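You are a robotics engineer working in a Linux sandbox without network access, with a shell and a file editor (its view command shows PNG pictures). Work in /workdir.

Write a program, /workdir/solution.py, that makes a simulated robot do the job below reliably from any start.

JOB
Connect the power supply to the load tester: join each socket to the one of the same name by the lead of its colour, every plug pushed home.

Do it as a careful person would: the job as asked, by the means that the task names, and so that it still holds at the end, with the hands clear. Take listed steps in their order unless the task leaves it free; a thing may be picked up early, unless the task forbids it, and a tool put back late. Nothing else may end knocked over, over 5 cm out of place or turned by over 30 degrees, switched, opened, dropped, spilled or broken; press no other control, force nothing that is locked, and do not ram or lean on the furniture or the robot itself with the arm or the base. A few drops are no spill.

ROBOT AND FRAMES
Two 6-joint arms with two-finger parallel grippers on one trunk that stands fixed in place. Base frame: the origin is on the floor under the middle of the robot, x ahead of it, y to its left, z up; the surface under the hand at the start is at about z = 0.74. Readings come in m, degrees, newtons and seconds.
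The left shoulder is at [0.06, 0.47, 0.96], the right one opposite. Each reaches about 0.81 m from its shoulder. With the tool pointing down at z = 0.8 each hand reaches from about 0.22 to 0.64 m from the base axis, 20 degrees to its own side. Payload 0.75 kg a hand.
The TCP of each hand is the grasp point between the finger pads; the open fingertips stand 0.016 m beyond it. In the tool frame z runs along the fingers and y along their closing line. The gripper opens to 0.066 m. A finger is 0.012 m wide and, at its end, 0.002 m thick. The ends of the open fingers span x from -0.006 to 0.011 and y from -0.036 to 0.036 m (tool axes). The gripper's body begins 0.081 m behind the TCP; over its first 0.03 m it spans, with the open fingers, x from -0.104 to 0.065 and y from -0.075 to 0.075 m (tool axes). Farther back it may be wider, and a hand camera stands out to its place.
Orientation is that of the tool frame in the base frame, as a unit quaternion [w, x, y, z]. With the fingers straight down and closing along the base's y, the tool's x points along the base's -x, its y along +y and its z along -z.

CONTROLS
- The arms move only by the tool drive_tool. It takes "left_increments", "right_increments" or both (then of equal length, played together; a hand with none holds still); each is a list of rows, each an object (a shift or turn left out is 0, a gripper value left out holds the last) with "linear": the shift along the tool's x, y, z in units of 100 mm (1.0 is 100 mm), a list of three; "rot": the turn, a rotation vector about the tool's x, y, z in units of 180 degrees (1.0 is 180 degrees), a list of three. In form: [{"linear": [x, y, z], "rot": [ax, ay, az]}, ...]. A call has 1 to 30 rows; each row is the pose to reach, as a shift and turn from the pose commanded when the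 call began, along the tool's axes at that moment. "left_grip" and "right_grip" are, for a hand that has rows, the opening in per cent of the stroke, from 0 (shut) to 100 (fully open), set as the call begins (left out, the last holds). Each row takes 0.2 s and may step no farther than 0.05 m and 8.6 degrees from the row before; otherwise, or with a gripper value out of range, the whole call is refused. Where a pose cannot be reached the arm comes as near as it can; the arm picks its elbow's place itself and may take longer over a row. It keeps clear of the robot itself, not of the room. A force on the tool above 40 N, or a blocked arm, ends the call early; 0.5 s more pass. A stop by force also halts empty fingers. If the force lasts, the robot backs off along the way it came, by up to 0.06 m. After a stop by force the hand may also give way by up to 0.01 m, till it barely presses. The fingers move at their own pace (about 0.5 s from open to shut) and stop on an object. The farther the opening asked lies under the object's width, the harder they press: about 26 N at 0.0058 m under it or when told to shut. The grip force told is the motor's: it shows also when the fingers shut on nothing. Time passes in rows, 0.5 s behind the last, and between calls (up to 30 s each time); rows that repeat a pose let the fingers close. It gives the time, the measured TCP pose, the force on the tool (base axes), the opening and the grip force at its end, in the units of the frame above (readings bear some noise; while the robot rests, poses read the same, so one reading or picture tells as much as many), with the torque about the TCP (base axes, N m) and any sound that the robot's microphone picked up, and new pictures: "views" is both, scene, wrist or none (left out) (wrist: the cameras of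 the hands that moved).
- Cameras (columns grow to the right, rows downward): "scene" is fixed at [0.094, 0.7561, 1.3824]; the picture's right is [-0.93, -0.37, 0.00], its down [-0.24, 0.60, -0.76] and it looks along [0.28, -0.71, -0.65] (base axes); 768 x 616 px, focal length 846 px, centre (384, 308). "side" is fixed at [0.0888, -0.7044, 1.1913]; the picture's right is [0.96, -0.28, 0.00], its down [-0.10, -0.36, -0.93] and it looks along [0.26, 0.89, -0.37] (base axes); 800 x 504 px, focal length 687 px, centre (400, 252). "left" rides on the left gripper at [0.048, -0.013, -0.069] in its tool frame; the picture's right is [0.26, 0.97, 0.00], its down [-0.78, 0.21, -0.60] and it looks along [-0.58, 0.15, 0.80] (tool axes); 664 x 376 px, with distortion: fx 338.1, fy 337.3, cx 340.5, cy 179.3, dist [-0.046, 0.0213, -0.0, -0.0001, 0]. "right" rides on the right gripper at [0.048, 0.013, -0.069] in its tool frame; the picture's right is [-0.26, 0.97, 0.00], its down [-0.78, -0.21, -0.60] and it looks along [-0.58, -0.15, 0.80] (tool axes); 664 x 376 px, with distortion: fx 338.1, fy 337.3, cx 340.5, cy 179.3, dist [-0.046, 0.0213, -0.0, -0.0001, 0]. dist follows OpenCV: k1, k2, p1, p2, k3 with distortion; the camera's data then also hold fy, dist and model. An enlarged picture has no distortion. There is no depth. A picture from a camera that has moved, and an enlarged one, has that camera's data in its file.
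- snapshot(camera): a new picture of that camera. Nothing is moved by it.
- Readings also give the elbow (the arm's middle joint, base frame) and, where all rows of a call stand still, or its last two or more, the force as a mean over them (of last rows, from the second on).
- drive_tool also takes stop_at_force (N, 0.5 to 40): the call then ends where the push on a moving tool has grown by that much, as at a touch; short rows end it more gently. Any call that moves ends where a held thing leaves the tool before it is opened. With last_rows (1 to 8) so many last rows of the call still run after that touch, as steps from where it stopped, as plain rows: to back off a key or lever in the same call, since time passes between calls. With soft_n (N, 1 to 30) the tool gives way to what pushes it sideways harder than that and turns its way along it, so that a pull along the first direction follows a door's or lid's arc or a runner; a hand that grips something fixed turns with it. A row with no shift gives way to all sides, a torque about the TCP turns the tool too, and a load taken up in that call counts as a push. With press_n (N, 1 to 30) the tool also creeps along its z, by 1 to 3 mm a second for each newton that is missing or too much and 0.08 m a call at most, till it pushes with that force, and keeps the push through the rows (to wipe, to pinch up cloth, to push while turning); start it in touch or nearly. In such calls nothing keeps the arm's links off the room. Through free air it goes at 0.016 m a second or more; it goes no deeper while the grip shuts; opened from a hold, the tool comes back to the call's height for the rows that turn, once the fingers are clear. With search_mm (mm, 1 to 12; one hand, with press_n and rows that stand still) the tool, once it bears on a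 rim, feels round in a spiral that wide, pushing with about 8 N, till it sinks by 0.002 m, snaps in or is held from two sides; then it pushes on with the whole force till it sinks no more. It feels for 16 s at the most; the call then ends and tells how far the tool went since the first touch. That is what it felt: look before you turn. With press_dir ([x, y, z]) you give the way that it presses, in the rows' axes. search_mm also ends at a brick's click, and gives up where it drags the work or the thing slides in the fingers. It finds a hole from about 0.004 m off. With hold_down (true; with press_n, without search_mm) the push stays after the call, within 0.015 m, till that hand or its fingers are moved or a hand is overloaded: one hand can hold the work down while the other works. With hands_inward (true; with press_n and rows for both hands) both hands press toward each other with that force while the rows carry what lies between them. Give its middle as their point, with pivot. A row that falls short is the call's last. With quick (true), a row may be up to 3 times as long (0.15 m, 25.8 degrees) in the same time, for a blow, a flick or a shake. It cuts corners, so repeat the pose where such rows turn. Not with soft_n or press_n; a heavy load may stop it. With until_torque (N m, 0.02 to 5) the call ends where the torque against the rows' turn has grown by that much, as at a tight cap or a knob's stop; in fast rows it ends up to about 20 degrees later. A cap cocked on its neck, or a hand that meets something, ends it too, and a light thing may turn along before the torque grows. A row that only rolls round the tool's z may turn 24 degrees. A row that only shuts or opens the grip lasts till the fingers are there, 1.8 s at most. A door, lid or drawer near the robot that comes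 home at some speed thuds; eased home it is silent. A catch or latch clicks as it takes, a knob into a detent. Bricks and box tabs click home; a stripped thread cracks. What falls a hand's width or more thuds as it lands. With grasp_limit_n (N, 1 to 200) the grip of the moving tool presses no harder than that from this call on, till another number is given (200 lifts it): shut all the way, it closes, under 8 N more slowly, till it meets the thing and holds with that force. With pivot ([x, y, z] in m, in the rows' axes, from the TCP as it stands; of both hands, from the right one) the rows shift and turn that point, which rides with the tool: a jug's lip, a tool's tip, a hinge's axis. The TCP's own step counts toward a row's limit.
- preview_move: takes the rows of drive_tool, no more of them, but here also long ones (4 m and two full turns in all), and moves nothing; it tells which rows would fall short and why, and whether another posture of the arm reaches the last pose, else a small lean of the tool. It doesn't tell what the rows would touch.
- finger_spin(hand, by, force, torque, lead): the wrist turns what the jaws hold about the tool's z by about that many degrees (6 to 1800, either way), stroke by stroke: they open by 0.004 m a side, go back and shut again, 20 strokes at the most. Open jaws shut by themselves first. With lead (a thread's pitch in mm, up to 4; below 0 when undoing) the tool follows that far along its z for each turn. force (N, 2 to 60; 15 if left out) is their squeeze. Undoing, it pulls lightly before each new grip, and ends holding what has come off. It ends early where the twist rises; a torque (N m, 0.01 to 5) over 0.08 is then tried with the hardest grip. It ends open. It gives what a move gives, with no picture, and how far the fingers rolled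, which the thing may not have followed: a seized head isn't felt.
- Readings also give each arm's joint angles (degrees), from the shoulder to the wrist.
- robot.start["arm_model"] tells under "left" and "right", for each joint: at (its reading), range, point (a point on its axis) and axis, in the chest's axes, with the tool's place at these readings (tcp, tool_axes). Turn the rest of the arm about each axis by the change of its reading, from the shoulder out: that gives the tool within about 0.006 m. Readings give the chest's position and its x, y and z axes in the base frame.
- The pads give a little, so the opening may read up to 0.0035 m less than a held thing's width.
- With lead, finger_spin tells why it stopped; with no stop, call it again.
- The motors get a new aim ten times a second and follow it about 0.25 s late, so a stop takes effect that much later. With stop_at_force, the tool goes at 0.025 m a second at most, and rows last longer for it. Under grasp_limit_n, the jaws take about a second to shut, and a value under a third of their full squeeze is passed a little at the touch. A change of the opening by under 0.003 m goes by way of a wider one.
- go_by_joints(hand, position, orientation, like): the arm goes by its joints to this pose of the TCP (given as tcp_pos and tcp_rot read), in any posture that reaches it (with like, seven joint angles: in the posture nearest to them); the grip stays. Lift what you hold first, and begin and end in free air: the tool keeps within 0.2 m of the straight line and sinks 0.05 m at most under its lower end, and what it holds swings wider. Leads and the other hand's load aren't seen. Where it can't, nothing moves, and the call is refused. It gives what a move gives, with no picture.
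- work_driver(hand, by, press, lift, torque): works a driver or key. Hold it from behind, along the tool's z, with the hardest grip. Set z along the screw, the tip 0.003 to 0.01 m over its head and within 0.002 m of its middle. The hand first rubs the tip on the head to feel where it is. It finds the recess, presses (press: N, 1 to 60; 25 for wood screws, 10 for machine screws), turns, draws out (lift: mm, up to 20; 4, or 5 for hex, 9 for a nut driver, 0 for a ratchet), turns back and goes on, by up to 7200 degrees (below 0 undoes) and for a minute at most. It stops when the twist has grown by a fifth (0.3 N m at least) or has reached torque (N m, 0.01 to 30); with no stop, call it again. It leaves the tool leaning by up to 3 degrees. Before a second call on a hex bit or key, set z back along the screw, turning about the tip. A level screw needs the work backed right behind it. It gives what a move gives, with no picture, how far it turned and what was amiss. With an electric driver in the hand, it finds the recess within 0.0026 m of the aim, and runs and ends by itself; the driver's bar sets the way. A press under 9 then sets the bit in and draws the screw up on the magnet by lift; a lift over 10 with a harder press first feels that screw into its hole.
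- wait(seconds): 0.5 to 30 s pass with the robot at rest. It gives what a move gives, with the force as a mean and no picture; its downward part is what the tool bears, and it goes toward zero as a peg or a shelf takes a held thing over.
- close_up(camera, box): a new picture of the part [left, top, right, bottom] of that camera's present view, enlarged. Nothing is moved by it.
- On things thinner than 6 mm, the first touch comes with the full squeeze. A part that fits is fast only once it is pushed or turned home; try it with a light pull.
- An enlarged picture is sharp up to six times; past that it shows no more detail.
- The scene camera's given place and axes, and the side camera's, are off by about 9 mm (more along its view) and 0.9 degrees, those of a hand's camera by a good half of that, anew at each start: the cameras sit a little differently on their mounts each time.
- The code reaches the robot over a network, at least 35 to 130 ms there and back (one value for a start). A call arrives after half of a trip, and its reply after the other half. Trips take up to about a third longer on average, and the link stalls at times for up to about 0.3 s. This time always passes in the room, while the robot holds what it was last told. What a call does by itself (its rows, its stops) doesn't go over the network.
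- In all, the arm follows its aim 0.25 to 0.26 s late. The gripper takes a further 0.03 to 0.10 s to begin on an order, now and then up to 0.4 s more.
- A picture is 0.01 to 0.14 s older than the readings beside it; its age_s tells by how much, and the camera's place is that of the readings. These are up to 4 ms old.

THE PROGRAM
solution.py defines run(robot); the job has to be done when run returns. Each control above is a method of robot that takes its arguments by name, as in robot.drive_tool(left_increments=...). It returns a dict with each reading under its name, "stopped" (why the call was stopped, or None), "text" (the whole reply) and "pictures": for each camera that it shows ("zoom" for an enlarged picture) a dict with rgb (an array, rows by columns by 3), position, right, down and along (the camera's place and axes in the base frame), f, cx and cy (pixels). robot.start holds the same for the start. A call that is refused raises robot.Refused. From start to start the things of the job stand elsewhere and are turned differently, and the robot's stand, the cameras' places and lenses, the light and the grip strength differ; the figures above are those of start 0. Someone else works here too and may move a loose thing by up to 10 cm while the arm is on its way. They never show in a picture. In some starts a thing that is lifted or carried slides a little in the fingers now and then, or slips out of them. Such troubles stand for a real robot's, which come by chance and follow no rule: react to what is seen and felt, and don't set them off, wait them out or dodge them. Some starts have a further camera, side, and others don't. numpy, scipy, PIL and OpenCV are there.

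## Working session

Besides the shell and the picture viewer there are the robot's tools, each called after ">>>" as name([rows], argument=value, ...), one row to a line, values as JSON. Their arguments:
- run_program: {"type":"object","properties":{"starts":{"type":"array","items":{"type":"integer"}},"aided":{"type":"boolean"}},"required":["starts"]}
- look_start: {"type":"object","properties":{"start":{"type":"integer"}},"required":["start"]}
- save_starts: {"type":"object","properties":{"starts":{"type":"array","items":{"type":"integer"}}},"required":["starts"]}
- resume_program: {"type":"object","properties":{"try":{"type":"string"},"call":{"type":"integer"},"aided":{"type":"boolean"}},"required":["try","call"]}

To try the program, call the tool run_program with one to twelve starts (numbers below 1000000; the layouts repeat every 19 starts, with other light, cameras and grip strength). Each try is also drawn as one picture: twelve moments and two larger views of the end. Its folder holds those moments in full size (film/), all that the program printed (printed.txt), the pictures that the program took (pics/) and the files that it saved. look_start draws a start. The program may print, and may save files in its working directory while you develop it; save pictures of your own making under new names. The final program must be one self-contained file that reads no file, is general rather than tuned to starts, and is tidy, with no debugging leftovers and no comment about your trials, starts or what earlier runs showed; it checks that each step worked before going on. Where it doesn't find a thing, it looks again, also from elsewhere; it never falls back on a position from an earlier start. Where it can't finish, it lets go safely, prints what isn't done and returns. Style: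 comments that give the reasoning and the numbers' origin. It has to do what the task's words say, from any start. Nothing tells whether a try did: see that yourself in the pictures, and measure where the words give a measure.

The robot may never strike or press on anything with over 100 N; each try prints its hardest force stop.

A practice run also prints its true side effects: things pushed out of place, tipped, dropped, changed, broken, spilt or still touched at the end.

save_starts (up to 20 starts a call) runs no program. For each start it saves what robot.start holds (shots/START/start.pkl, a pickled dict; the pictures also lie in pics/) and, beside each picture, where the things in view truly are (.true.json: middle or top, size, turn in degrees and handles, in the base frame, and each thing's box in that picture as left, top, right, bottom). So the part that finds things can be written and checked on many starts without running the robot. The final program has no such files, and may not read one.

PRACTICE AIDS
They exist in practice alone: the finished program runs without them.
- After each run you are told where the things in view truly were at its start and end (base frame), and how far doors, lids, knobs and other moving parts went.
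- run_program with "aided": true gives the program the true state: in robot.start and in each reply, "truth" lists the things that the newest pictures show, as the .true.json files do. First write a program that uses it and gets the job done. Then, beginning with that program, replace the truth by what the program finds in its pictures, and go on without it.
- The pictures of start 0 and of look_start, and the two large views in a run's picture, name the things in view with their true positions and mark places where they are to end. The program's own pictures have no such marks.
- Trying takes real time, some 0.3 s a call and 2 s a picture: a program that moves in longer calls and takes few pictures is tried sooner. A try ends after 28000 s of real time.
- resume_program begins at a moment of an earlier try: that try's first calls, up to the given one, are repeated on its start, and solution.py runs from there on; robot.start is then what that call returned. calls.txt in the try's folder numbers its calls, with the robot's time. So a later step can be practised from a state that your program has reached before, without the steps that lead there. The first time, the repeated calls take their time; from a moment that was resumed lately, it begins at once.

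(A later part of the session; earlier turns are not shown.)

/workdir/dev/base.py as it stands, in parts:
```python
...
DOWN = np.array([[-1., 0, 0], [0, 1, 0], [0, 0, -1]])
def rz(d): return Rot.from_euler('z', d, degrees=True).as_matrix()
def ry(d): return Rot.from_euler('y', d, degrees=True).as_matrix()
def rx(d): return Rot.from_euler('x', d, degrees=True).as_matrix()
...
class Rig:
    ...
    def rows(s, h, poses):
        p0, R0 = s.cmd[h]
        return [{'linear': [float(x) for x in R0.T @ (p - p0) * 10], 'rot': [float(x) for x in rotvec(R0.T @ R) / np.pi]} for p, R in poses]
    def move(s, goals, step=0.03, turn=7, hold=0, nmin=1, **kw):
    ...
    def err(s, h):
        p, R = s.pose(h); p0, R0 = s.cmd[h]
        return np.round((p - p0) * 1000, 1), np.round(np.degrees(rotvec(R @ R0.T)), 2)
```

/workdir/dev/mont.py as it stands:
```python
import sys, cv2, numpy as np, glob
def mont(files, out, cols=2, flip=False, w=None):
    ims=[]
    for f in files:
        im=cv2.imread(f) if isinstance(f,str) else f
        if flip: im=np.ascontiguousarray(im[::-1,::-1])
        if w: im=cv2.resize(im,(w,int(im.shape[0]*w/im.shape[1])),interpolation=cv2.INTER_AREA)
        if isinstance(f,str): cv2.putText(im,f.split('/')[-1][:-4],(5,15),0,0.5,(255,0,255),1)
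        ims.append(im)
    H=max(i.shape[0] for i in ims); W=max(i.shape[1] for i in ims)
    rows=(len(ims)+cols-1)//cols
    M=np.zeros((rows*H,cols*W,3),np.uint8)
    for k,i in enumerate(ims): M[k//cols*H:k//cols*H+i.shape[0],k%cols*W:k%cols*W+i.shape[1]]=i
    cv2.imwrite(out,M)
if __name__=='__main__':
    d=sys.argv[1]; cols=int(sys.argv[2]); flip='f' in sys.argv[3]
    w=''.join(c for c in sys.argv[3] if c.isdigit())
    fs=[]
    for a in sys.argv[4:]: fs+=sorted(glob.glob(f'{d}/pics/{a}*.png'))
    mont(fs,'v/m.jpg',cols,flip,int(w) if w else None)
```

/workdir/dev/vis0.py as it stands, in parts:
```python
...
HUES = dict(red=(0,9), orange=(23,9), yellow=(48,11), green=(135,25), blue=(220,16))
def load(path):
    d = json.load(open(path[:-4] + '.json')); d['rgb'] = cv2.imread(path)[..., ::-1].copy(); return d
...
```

View /workdir/v/m.png

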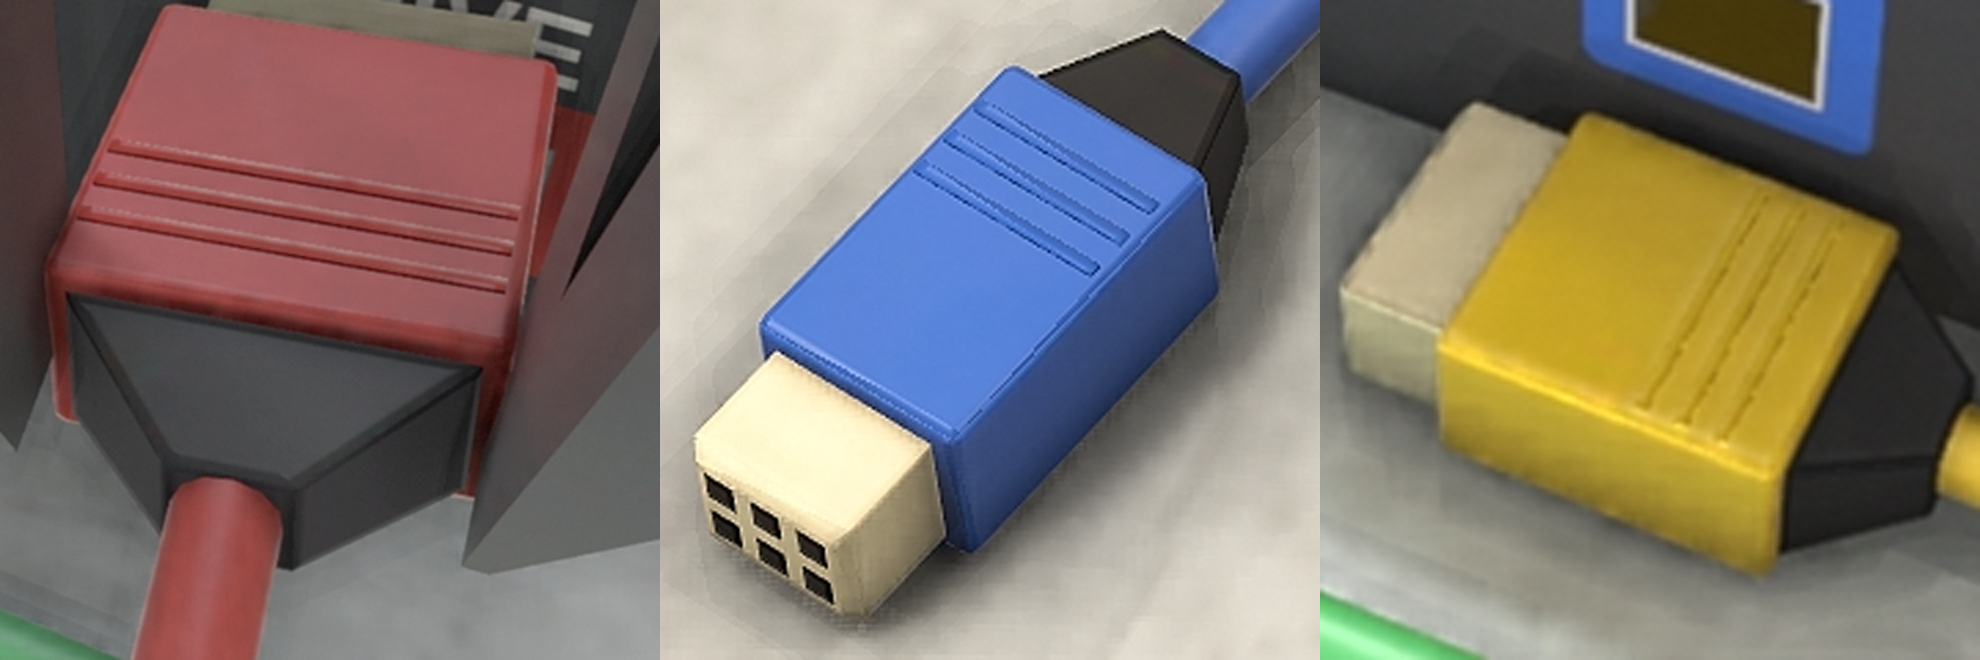

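```bash
cd /workdir; cat > dev/e4.py <<'EOF'
def run(robot):
    import pickle
    g = Rig(robot); log = []
    rng = np.random.default_rng(1)
    def note(tag):
        r = {k: v for k, v in g.last.items() if k not in ('text',)}
        r['tag'] = tag; r['cmd'] = dict(g.cmd); log.append(r)
    note('start')
    T = [t['centre'] for t in robot.start['truth'] if 'plug' in t['name']]
    ym = np.mean([c[1] for c in T]); xf = np.mean([c[0] for c in T]) + 0.14
    tgt = {'left': np.array([xf, ym + 0.185, 0.78]), 'right': np.array([xf, ym - 0.085, 0.77])}
    def aim(h, yaw, lean, roll, dist):
        R = rz(yaw) @ rx(roll) @ ry(-lean) @ DOWN
        s = -1 if h == 'left' else 1
        ray = np.array([-0.048, -0.013 * s, 0.069 + 0.035]); ray /= np.linalg.norm(ray)
        cam = tgt[h] - R @ ray * dist
        return cam - R @ np.array([0.048, 0.013 * s, -0.069]), R
    for yaw, lean, roll, dist in [(0, 20, 0, 0.26), (0, 0, 0, 0.25), (25, 25, 0, 0.22), (50, 30, 10, 0.24), (30, 10, -10, 0.28), (0, 35, 0, 0.2), (-25, 25, 0, 0.22), (-50, 30, -10, 0.24), (-30, 10, 10, 0.28), (0, 20, 0, 0.18), (0, 30, 15, 0.30), (0, 30, -15, 0.19)]:
        g.move({h: aim(h, yaw, lean, roll, dist) for h in tgt}, views='wrist', hold=2); note('cal')
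    base = {h: aim(h, 0, 20, 0, 0.19) for h in tgt}
    for d in [(0, 0, 0), (0, 0, 20), (0, 0, 0), (0, 15, 0), (0, 0, 0), (0, -15, 0), (0, 0, 0), (-20, 0, 0), (0, 0, 0)]:
        g.move({h: (base[h][0] + np.array(d) / 1000, base[h][1]) for h in tgt}, views='wrist' if d == (0, 0, 0) else 'none', hold=2); note('lash')
    # decaying shake
    for amp, dec, per in [(0.010, 0.7, 1), (0.010, 0.7, 2), (0.008, 0.8, 1)]:
        for d in [(0, 0, 20), (0, 15, 0), (0, 0, -15), (-20, -10, 0)]:
            g.move({h: (base[h][0] + np.array(d) / 1000, base[h][1]) for h in tgt})
            n = int(np.log(0.08) / np.log(dec))
            off = [np.array([0.25, 0.25, 1.0]) * amp * dec ** k * (-1) ** k for k in range(n) for _ in range(per)] + [np.zeros(3)]
            g.last = robot.drive_tool(**{h + '_increments': g.rows(h, [(base[h][0] + o, base[h][1]) for o in off]) for h in tgt})
            g.cmd = dict(base); note('shake')
            print(amp, dec, per, d, g.err('left')[0], g.err('right')[0])
    pickle.dump(log, open('log.pkl', 'wb'))
EOF
cat dev/base.py dev/e4.py > solution.py
```

```text
(no output)
```

>>> run_program(starts=[10,8], aided=true)

```text
start 10: the program ran to its end; ended at 79 s after 45 calls; force stops 0; side effects: none; picture: runs/005_start10/film.png
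truly, at the start (base frame, m): orange test lead middle [0.233, -0.032, 0.744]; orange block plug middle [0.223, 0.189, 0.746], turned 2.0 degrees; orange block plug middle [0.242, -0.253, 0.746], turned -177.0 degrees; blue test lead middle [0.286, 0.109, 0.744]; blue block plug middle [0.271, 0.329, 0.746], turned 4.0 degrees; blue block plug middle [0.3, -0.112, 0.746], turned -176.0 degrees; red test lead middle [0.321, -0.018, 0.744]; red block plug middle [0.327, 0.202, 0.746], turned -2.0 degrees; red block plug middle [0.315, -0.239, 0.746], turned 178.0 degrees; yellow test lead middle [0.446, 0.08, 0.744]; yellow block plug middle [0.443, 0.301, 0.746], turned 1.0 degrees; yellow block plug middle [0.449, -0.141, 0.746], turned -179.0 degrees; green test lead middle [0.416, -0.003, 0.744]; green block plug middle [0.408, 0.218, 0.746], turned 2.0 degrees; green block plug middle [0.423, -0.224, 0.746], turned -178.0 degrees
truly, at the end (base frame, m): orange test lead middle [0.233, -0.032, 0.744]; orange block plug middle [0.223, 0.189, 0.746], turned 2.0 degrees; orange block plug middle [0.242, -0.253, 0.746], turned -177.0 degrees; blue test lead middle [0.286, 0.109, 0.744]; blue block plug middle [0.271, 0.329, 0.746], turned 4.0 degrees; blue block plug middle [0.3, -0.112, 0.746], turned -176.0 degrees; red test lead middle [0.321, -0.018, 0.744]; red block plug middle [0.327, 0.202, 0.746], turned -2.0 degrees; red block plug middle [0.315, -0.239, 0.746], turned 178.0 degrees; yellow test lead middle [0.446, 0.08, 0.744]; yellow block plug middle [0.443, 0.301, 0.746], turned 1.0 degrees; yellow block plug middle [0.449, -0.141, 0.746], turned -179.0 degrees; green test lead middle [0.416, -0.003, 0.744]; green block plug middle [0.408, 0.218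, 0.746], turned 2.0 degrees; green block plug middle [0.423, -0.224, 0.746], turned -178.0 degrees; one key cap middle [0.5, 0.488, 0.754], turned -90.0 degrees
0.01 0.7 1 (0, 0, 20) [ 12.9 -27.2  -8.3] [ 11.3 -43.6 -13.8]
0.01 0.7 1 (0, 15, 0) [ 11.8 -26.4 -10. ] [ 11.5 -42.2 -17.1]
0.01 0.7 1 (0, 0, -15) [ 12.  -24.6 -18.3] [ 10.8 -43.7 -24.1]
0.01 0.7 1 (-20, -10, 0) [ 12.5 -24.9 -15. ] [  9.7 -43.  -15. ]
0.01 0.7 2 (0, 0, 20) [ 11.6 -25.5 -15.4] [ 11.8 -42.5 -15.9]
0.01 0.7 2 (0, 15, 0) [ 12.4 -25.2 -12.9] [ 10.7 -44.2 -20.4]
0.01 0.7 2 (0, 0, -15) [ 12.2 -26.5 -12.3] [ 10.8 -43.6 -21.7]
0.01 0.7 2 (-20, -10, 0) [ 12.  -26.1 -12.8] [ 11.8 -42.3 -16.6]
0.008 0.8 1 (0, 0, 20) [ 13.2 -27.5  -9.6] [ 12.8 -41.3 -11.7]
0.008 0.8 1 (0, 15, 0) [ 11.4 -26.  -11.4] [ 12.3 -42.3 -16.4]
0.008 0.8 1 (0, 0, -15) [ 11.2 -24.3 -18.6] [  8.8 -43.3 -22.5]
0.008 0.8 1 (-20, -10, 0) [ 12.4 -25.1 -15.7] [ 10.1 -42.7 -16.9]

start 8: the program ran to its end; ended at 77 s after 45 calls; force stops 0; side effects: none; picture: runs/005_start8/film.png
truly, at the start (base frame, m): orange test lead middle [0.275, 0.0, 0.744]; orange block plug middle [0.259, 0.22, 0.746], turned 4.0 degrees; orange block plug middle [0.29, -0.221, 0.746], turned -176.0 degrees; blue test lead middle [0.346, 0.128, 0.744]; blue block plug middle [0.372, 0.348, 0.746], turned -7.0 degrees; blue block plug middle [0.32, -0.091, 0.746], turned 173.0 degrees; red test lead middle [0.384, -0.017, 0.744]; red block plug middle [0.376, 0.203, 0.746], turned 2.0 degrees; red block plug middle [0.393, -0.238, 0.746], turned -178.0 degrees; yellow test lead middle [0.414, 0.055, 0.744]; yellow block plug middle [0.411, 0.276, 0.746], turned 1.0 degrees; yellow block plug middle [0.417, -0.166, 0.746],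 turned -179.0 degrees; green test lead middle [0.5, 0.099, 0.744]; green block plug middle [0.489, 0.319, 0.746], turned 9.0 degrees; green block plug middle [0.49, -0.122, 0.746], turned 176.0 degrees
truly, at the end (base frame, m): orange test lead middle [0.275, 0.0, 0.744]; orange block plug middle [0.259, 0.22, 0.746], turned 4.0 degrees; orange block plug middle [0.29, -0.221, 0.746], turned -176.0 degrees; blue test lead middle [0.346, 0.128, 0.744]; blue block plug middle [0.372, 0.348, 0.746], turned -7.0 degrees; blue block plug middle [0.32, -0.091, 0.746], turned 173.0 degrees; red test lead middle [0.384, -0.017, 0.744]; red block plug middle [0.376, 0.203, 0.746], turned 2.0 degrees; red block plug middle [0.393, -0.238, 0.746], turned -178.0 degrees; yellow test lead middle [0.414, 0.055, 0.744]; yellow block plug middle [0.411, 0.276, 0.746], turned 1.0 degrees; yellow block plug middle [0.417, -0.166, 0.746], turned -179.0 degrees; green test lead middle [0.5, 0.099, 0.744]; green block plug middle [0.489, 0.319, 0.746], turned 9.0 degrees; green block plug middle [0.49, -0.122, 0.746], turned 176.0 degrees; one key cap middle [0.55, 0.488, 0.754], turned -90.0 degrees
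0.01 0.7 1 (0, 0, 20) [-15.6 -99.8 -14.8] [ -39.7 -119.1    2.3]
0.01 0.7 1 (0, 15, 0) [ -12.6 -100.4   -2.7] [ -36.7 -119.4    4. ]
0.01 0.7 1 (0, 0, -15) [ -10.9 -101.5   -0.8] [ -36.4 -118.3   -3.6]
0.01 0.7 1 (-20, -10, 0) [-13.7 -99.   -8.7] [ -38.2 -118.5    3.7]
0.01 0.7 2 (0, 0, 20) [-14.  -98.6 -11.5] [ -36.9 -118.6   -0.9]
0.01 0.7 2 (0, 15, 0) [-12.2 -99.7  -2.1] [ -37.8 -119.1   -0.8]
0.01 0.7 2 (0, 0, -15) [ -12.5 -100.4   -1.6] [ -37.4 -117.7    1.2]
0.01 0.7 2 (-20, -10, 0) [ -14.4 -100.2   -8.4] [ -39.3 -118.3    0. ]
0.008 0.8 1 (0, 0, 20) [-14.4 -99.7 -12.3] [ -36.9 -118.5    5.1]
0.008 0.8 1 (0, 15, 0) [ -11.2 -100.9   -1.3] [ -36.1 -117.8    3.6]
0.008 0.8 1 (0, 0, -15) [ -13.1 -100.9   -3.1] [ -36.6 -118.2   -1.6]
0.008 0.8 1 (-20, -10, 0) [-14.5 -99.6  -9.8] [ -38.4 -119.     0.9]
```

```bash
cd /workdir; ls runs/005_start10; python3 dev/mont.py runs/005_start10 6 f340 00[1-9] 01[0-2]
```

```text
calls.txt
film
film.png
log.pkl
pics
printed.txt
solution.py
```

View /workdir/v/m.jpg

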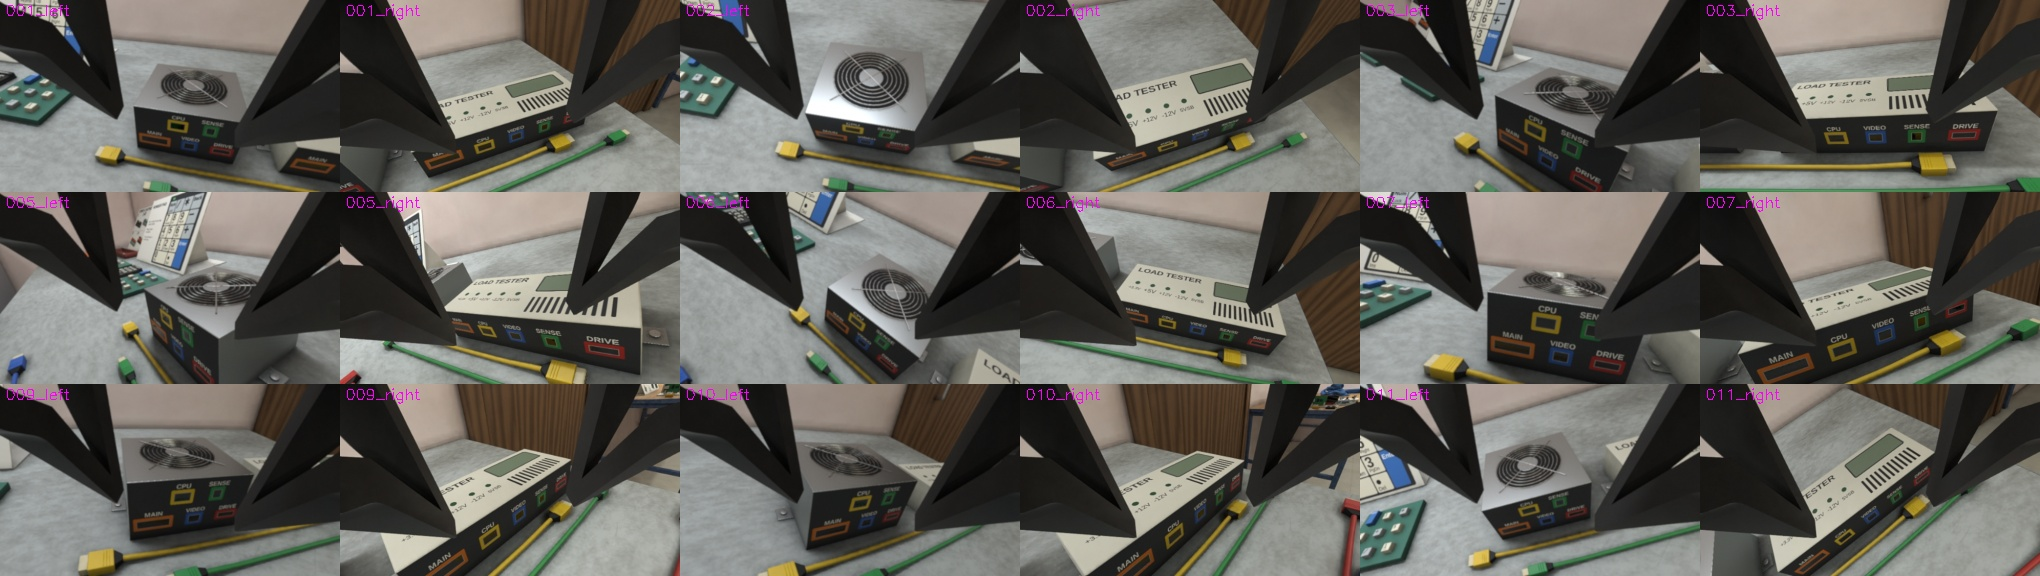

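```bash
cd /workdir; python3 - <<'EOF'
import pickle,numpy as np
L=pickle.load(open('runs/005_start10/log.pkl','rb'))
k0=set(L[1])
for r in L[:23]:
    print(r['tag'],r['time_s'],[(np.round((np.array(r[h+'_tcp_pos'])-r['cmd'][h][0])*1000).tolist(), [int(x) for x in r[h+'_joint angles']]) for h in ('left','right')],{k:r[k] for k in set(r)-k0 if k!='arm_model'})
EOF
head -20 runs/005_start10/calls.txt | tr '\n' ';'
```

```text
start 0.0 [([0.0, 0.0, 0.0], [51, 11, 0, 77, 0, 92, 50]), ([0.0, 0.0, 0.0], [52, 21, 0, 77, 0, 82, 52])] {}
cal 2.1 [([0.0, -1.0, 3.0], [49, 8, 0, 110, -19, 49, 60]), ([0.0, -2.0, 3.0], [60, 30, 0, 77, -19, 63, 68])] {}
cal 3.7 [([-2.0, -0.0, 1.0], [37, 21, 0, 84, 0, 74, 37]), ([-1.0, -1.0, 4.0], [49, 47, 0, 41, 0, 91, 49])] {}
cal 5.9 [([1.0, -2.0, 5.0], [52, 23, 0, 96, -29, 57, 93]), ([1.0, -2.0, -5.0], [53, 24, 0, 98, -18, 37, 41])] {}
cal 7.8 [([1.0, -0.0, 2.0], [54, 51, 0, 47, -26, 97, 102]), ([1.0, 0.0, -5.0], [36, 17, 0, 111, 35, 27, -39])] {}
cal 9.8 [([1.0, 1.0, -5.0], [45, 12, 0, 97, -8, 58, 79]), ([-2.0, -0.0, -1.0], [57, 29, 0, 73, -13, 73, 30])] {}
cal 12.0 [([4.0, -2.0, 5.0], [51, 15, 0, 120, -55, 32, 96]), ([3.0, 2.0, 7.0], [63, 35, 0, 87, -42, 48, 90])] {}
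cal 13.8 [([-1.0, -1.0, -5.0], [37, 6, 0, 124, -11, 25, 21]), ([-1.0, 0.0, 0.0], [62, 50, 0, 50, -25, 79, 92])] {}
cal 15.0 [([-6.0, -33.0, -5.0], [25, 4, 0, 127, 24, 25, -31]), ([-20.0, -46.0, -1.0], [62, 67, 0, 17, -25, 98, 90])] {'right hand out of reach, approached as far as the arm can': 'row 2 (row 2: joint 2 at its end (1 is at the shoulder); short by 0.018 m and 6.0 degrees)'}
cal 17.1 [([9.0, -43.0, -10.0], [50, 17, 0, 92, -18, 71, 36]), ([1.0, -62.0, -21.0], [49, 21, 0, 90, 1, 49, 62])] {}
cal 19.1 [([12.0, -26.0, -9.0], [46, 27, 0, 94, -26, 52, 73]), ([13.0, -36.0, -8.0], [47, 30, 0, 92, -8, 32, 36])] {}
cal 21.2 [([23.0, -51.0, -16.0], [67, 32, 0, 83, -35, 80, 85]), ([26.0, -79.0, -28.0], [48, 6, 0, 130, 7, 4, 29])] {}
cal 23.4 [([9.0, -29.0, -14.0], [48, 19, 0, 116, -49, 30, 103]), ([9.0, -49.0, -12.0], [57, 33, 0, 95, -44, 37, 70])] {}
lash 25.0 [([11.0, -27.0, -8.0], [47, 26, 0, 95, -26, 53, 73]), ([9.0, -48.0, -30.0], [47, 30, 0, 95, -8, 32, 37])] {}
lash 26.2 [([10.0, -25.0, -21.0], [47, 26, 0, 94, -25, 56, 72]), ([8.0, -48.0, -29.0], [47, 28, 0, 95, -8, 34, 36])] {}
lash 27.4 [([14.0, -28.0, -5.0], [47, 26, 0, 94, -26, 54, 73]), ([11.0, -44.0, -15.0], [47, 29, 0, 95, -8, 32, 37])] {}
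lash 28.6 [([9.0, -28.0, -15.0], [46, 26, 0, 98, -26, 52, 73]), ([5.0, -44.0, -12.0], [49, 30, 0, 93, -9, 33, 39])] {}
lash 29.8 [([13.0, -26.0, -10.0], [47, 26, 0, 95, -26, 53, 73]), ([12.0, -41.0, -18.0], [47, 30, 0, 94, -9, 32, 37])] {}
lash 31.0 [([16.0, -25.0, -10.0], [48, 28, 0, 92, -26, 55, 73]), ([16.0, -43.0, -25.0], [45, 29, 0, 96, -8, 31, 35])] {}
lash 32.2 [([12.0, -27.0, -19.0], [47, 28, 0, 94, -26, 54, 73]), ([10.0, -43.0, -17.0], [47, 29, 0, 95, -8, 32, 37])] {}
lash 33.5 [([12.0, -29.0, -18.0], [49, 26, 0, 97, -26, 54, 76]), ([13.0, -50.0, -24.0], [48, 28, 0, 99, -10, 30, 40])] {}
lash 34.6 [([11.0, -25.0, -9.0], [47, 26, 0, 95, -26, 53, 73]), ([11.0, -46.0, -14.0], [47, 28, 0, 95, -8, 31, 37])] {}
shake 37.7 [([13.0, -27.0, -8.0], [47, 26, 0, 95, -26, 54, 73]), ([11.0, -44.0, -14.0], [47, 29, 0, 95, -8, 32, 37])] {}
1 2.1 s drive_tool;2 3.7 s drive_tool;3 5.9 s drive_tool;4 7.8 s drive_tool;5 9.8 s drive_tool;6 12.0 s drive_tool;7 13.8 s drive_tool;8 15.0 s drive_tool;9 17.1 s drive_tool;10 19.1 s drive_tool;11 21.2 s drive_tool;12 23.4 s drive_tool;13 25.0 s drive_tool;14 26.2 s drive_tool;15 27.4 s drive_tool;16 28.6 s drive_tool;17 29.8 s drive_tool;18 31.0 s drive_tool;19 32.2 s drive_tool;20 33.5 s drive_tool;
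```

```bash
cd /workdir; python3 - <<'EOF'
import sys; sys.path.insert(0,'dev')
from vis0 import *
S={}; G=[]
for s in range(19):
    for cam in ('left','right'):
        im=cv2.imread(f'shots/{s}/pics/000_{cam}.png')[...,::-1]
        hsv=cv2.cvtColor(im.astype(np.float32)/255,cv2.COLOR_RGB2HSV)
        px=im[:100,150:500].reshape(-1,3).astype(float); k=(hsv[:100,150:500,1].ravel()<0.2)&(px.max(1)<250)&(px.max(1)>90)
        g=np.median(px[k],0); G.append(np.r_[g/g.mean(),g.mean()])
        for t in json.load(open(f'shots/{s}/pics/000_{cam}.true.json'))['things']:
            if 'plug' not in t['name']: continue
            l,tp,r,b=t['box']; h=hsv[max(tp,0):b,max(l,0):r].reshape(-1,3); c=t['name'].split()[0]
            dh=(h[:,0]-HUES[c][0]+180)%360-180
            k=(np.abs(dh)<25)&(h[:,1]>0.35)&(h[:,2]>0.2)
            if k.sum()>120: S.setdefault(c,[]).append([HUES[c][0]+np.median(dh[k]),np.median(h[k,1]),np.median(h[k,2])])
for c,v in S.items(): print(c,len(v),np.percentile(v,[0,10,50,90,100],axis=0).T.round(2).tolist())
print(np.percentile(G,[0,10,50,90,100],axis=0).T.round(2))
ims=[cv2.imread(f'shots/{s}/pics/000_left.png')[::-1,::-1] for s in range(19)]
sys.path.insert(0,'dev'); from mont import mont
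mont([np.ascontiguousarray(i) for i in ims[:18]],'v/m.jpg',6,False,330)
EOF
```

```text
Traceback (most recent call last):
  File "<stdin>", line 12, in <module>
KeyError: 'box'
```

View /workdir/v/m.jpg

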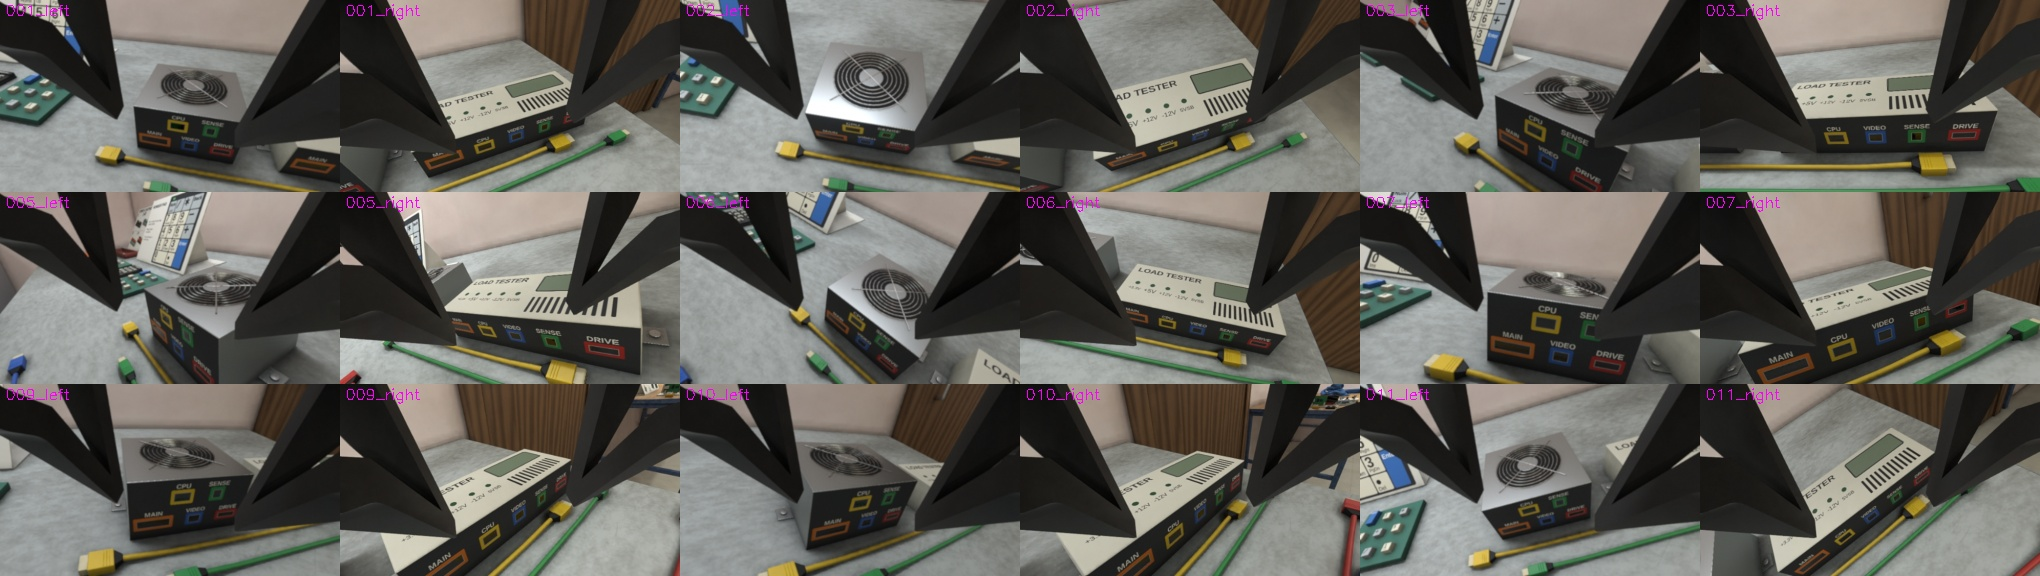

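```bash
cd /workdir; rm v/m.jpg; python3 - <<'EOF'
import sys; sys.path.insert(0,'dev')
from vis0 import *
S={}; G=[]
for s in range(19):
    for cam in ('left','right'):
        im=cv2.imread(f'shots/{s}/pics/000_{cam}.png')[...,::-1]
        hsv=cv2.cvtColor(im.astype(np.float32)/255,cv2.COLOR_RGB2HSV)
        px=im[:100,150:500].reshape(-1,3).astype(float); k=(hsv[:100,150:500,1].ravel()<0.2)&(px.max(1)<250)&(px.max(1)>90)
        g=np.median(px[k],0); G.append(np.r_[g/g.mean(),g.mean()])
        for t in json.load(open(f'shots/{s}/pics/000_{cam}.true.json'))['things']:
            if 'plug' not in t['name'] or 'box' not in t: continue
            l,tp,r,b=t['box']; h=hsv[max(tp,0):b,max(l,0):r].reshape(-1,3); c=t['name'].split()[0]
            dh=(h[:,0]-HUES[c][0]+180)%360-180
            k=(np.abs(dh)<25)&(h[:,1]>0.35)&(h[:,2]>0.2)
            if k.sum()>120: S.setdefault(c,[]).append([HUES[c][0]+np.median(dh[k]),np.median(h[k,1]),np.median(h[k,2])])
for c,v in S.items(): print(c,len(v),np.percentile(v,[0,10,50,90,100],axis=0).T.round(2).tolist())
print(np.percentile(G,[0,10,50,90,100],axis=0).T.round(2))
ims=[cv2.imread(f'shots/{s}/pics/000_left.png')[::-1,::-1] for s in range(19)]
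from mont import mont
mont([np.ascontiguousarray(i) for i in ims[:18]],'v/m.jpg',6,False,330)
EOF
```

```text
blue 19 [[220.96, 221.1, 222.06, 223.15, 223.58], [0.51, 0.53, 0.57, 0.61, 0.62], [0.53, 0.56, 0.64, 0.72, 0.89]]
yellow 41 [[41.41, 43.42, 45.36, 46.56, 59.65], [0.59, 0.66, 0.74, 0.79, 0.84], [0.4, 0.53, 0.78, 0.94, 1.0]]
green 41 [[124.53, 124.84, 128.31, 132.75, 137.0], [0.41, 0.42, 0.5, 0.55, 0.57], [0.26, 0.32, 0.49, 0.56, 0.72]]
red 34 [[0.0, 1.59, 3.24, 4.24, 21.95], [0.56, 0.59, 0.66, 0.72, 0.74], [0.35, 0.6, 0.66, 0.77, 0.99]]
orange 10 [[22.5, 23.02, 23.65, 26.66, 29.03], [0.52, 0.55, 0.75, 0.77, 0.78], [0.23, 0.32, 0.78, 0.85, 0.88]]
[[  0.98   1.     1.03   1.06   1.08]
 [  1.     1.     1.01   1.02   1.02]
 [  0.92   0.92   0.96   0.99   1.01]
 [129.   138.27 154.5  181.13 225.  ]]
```

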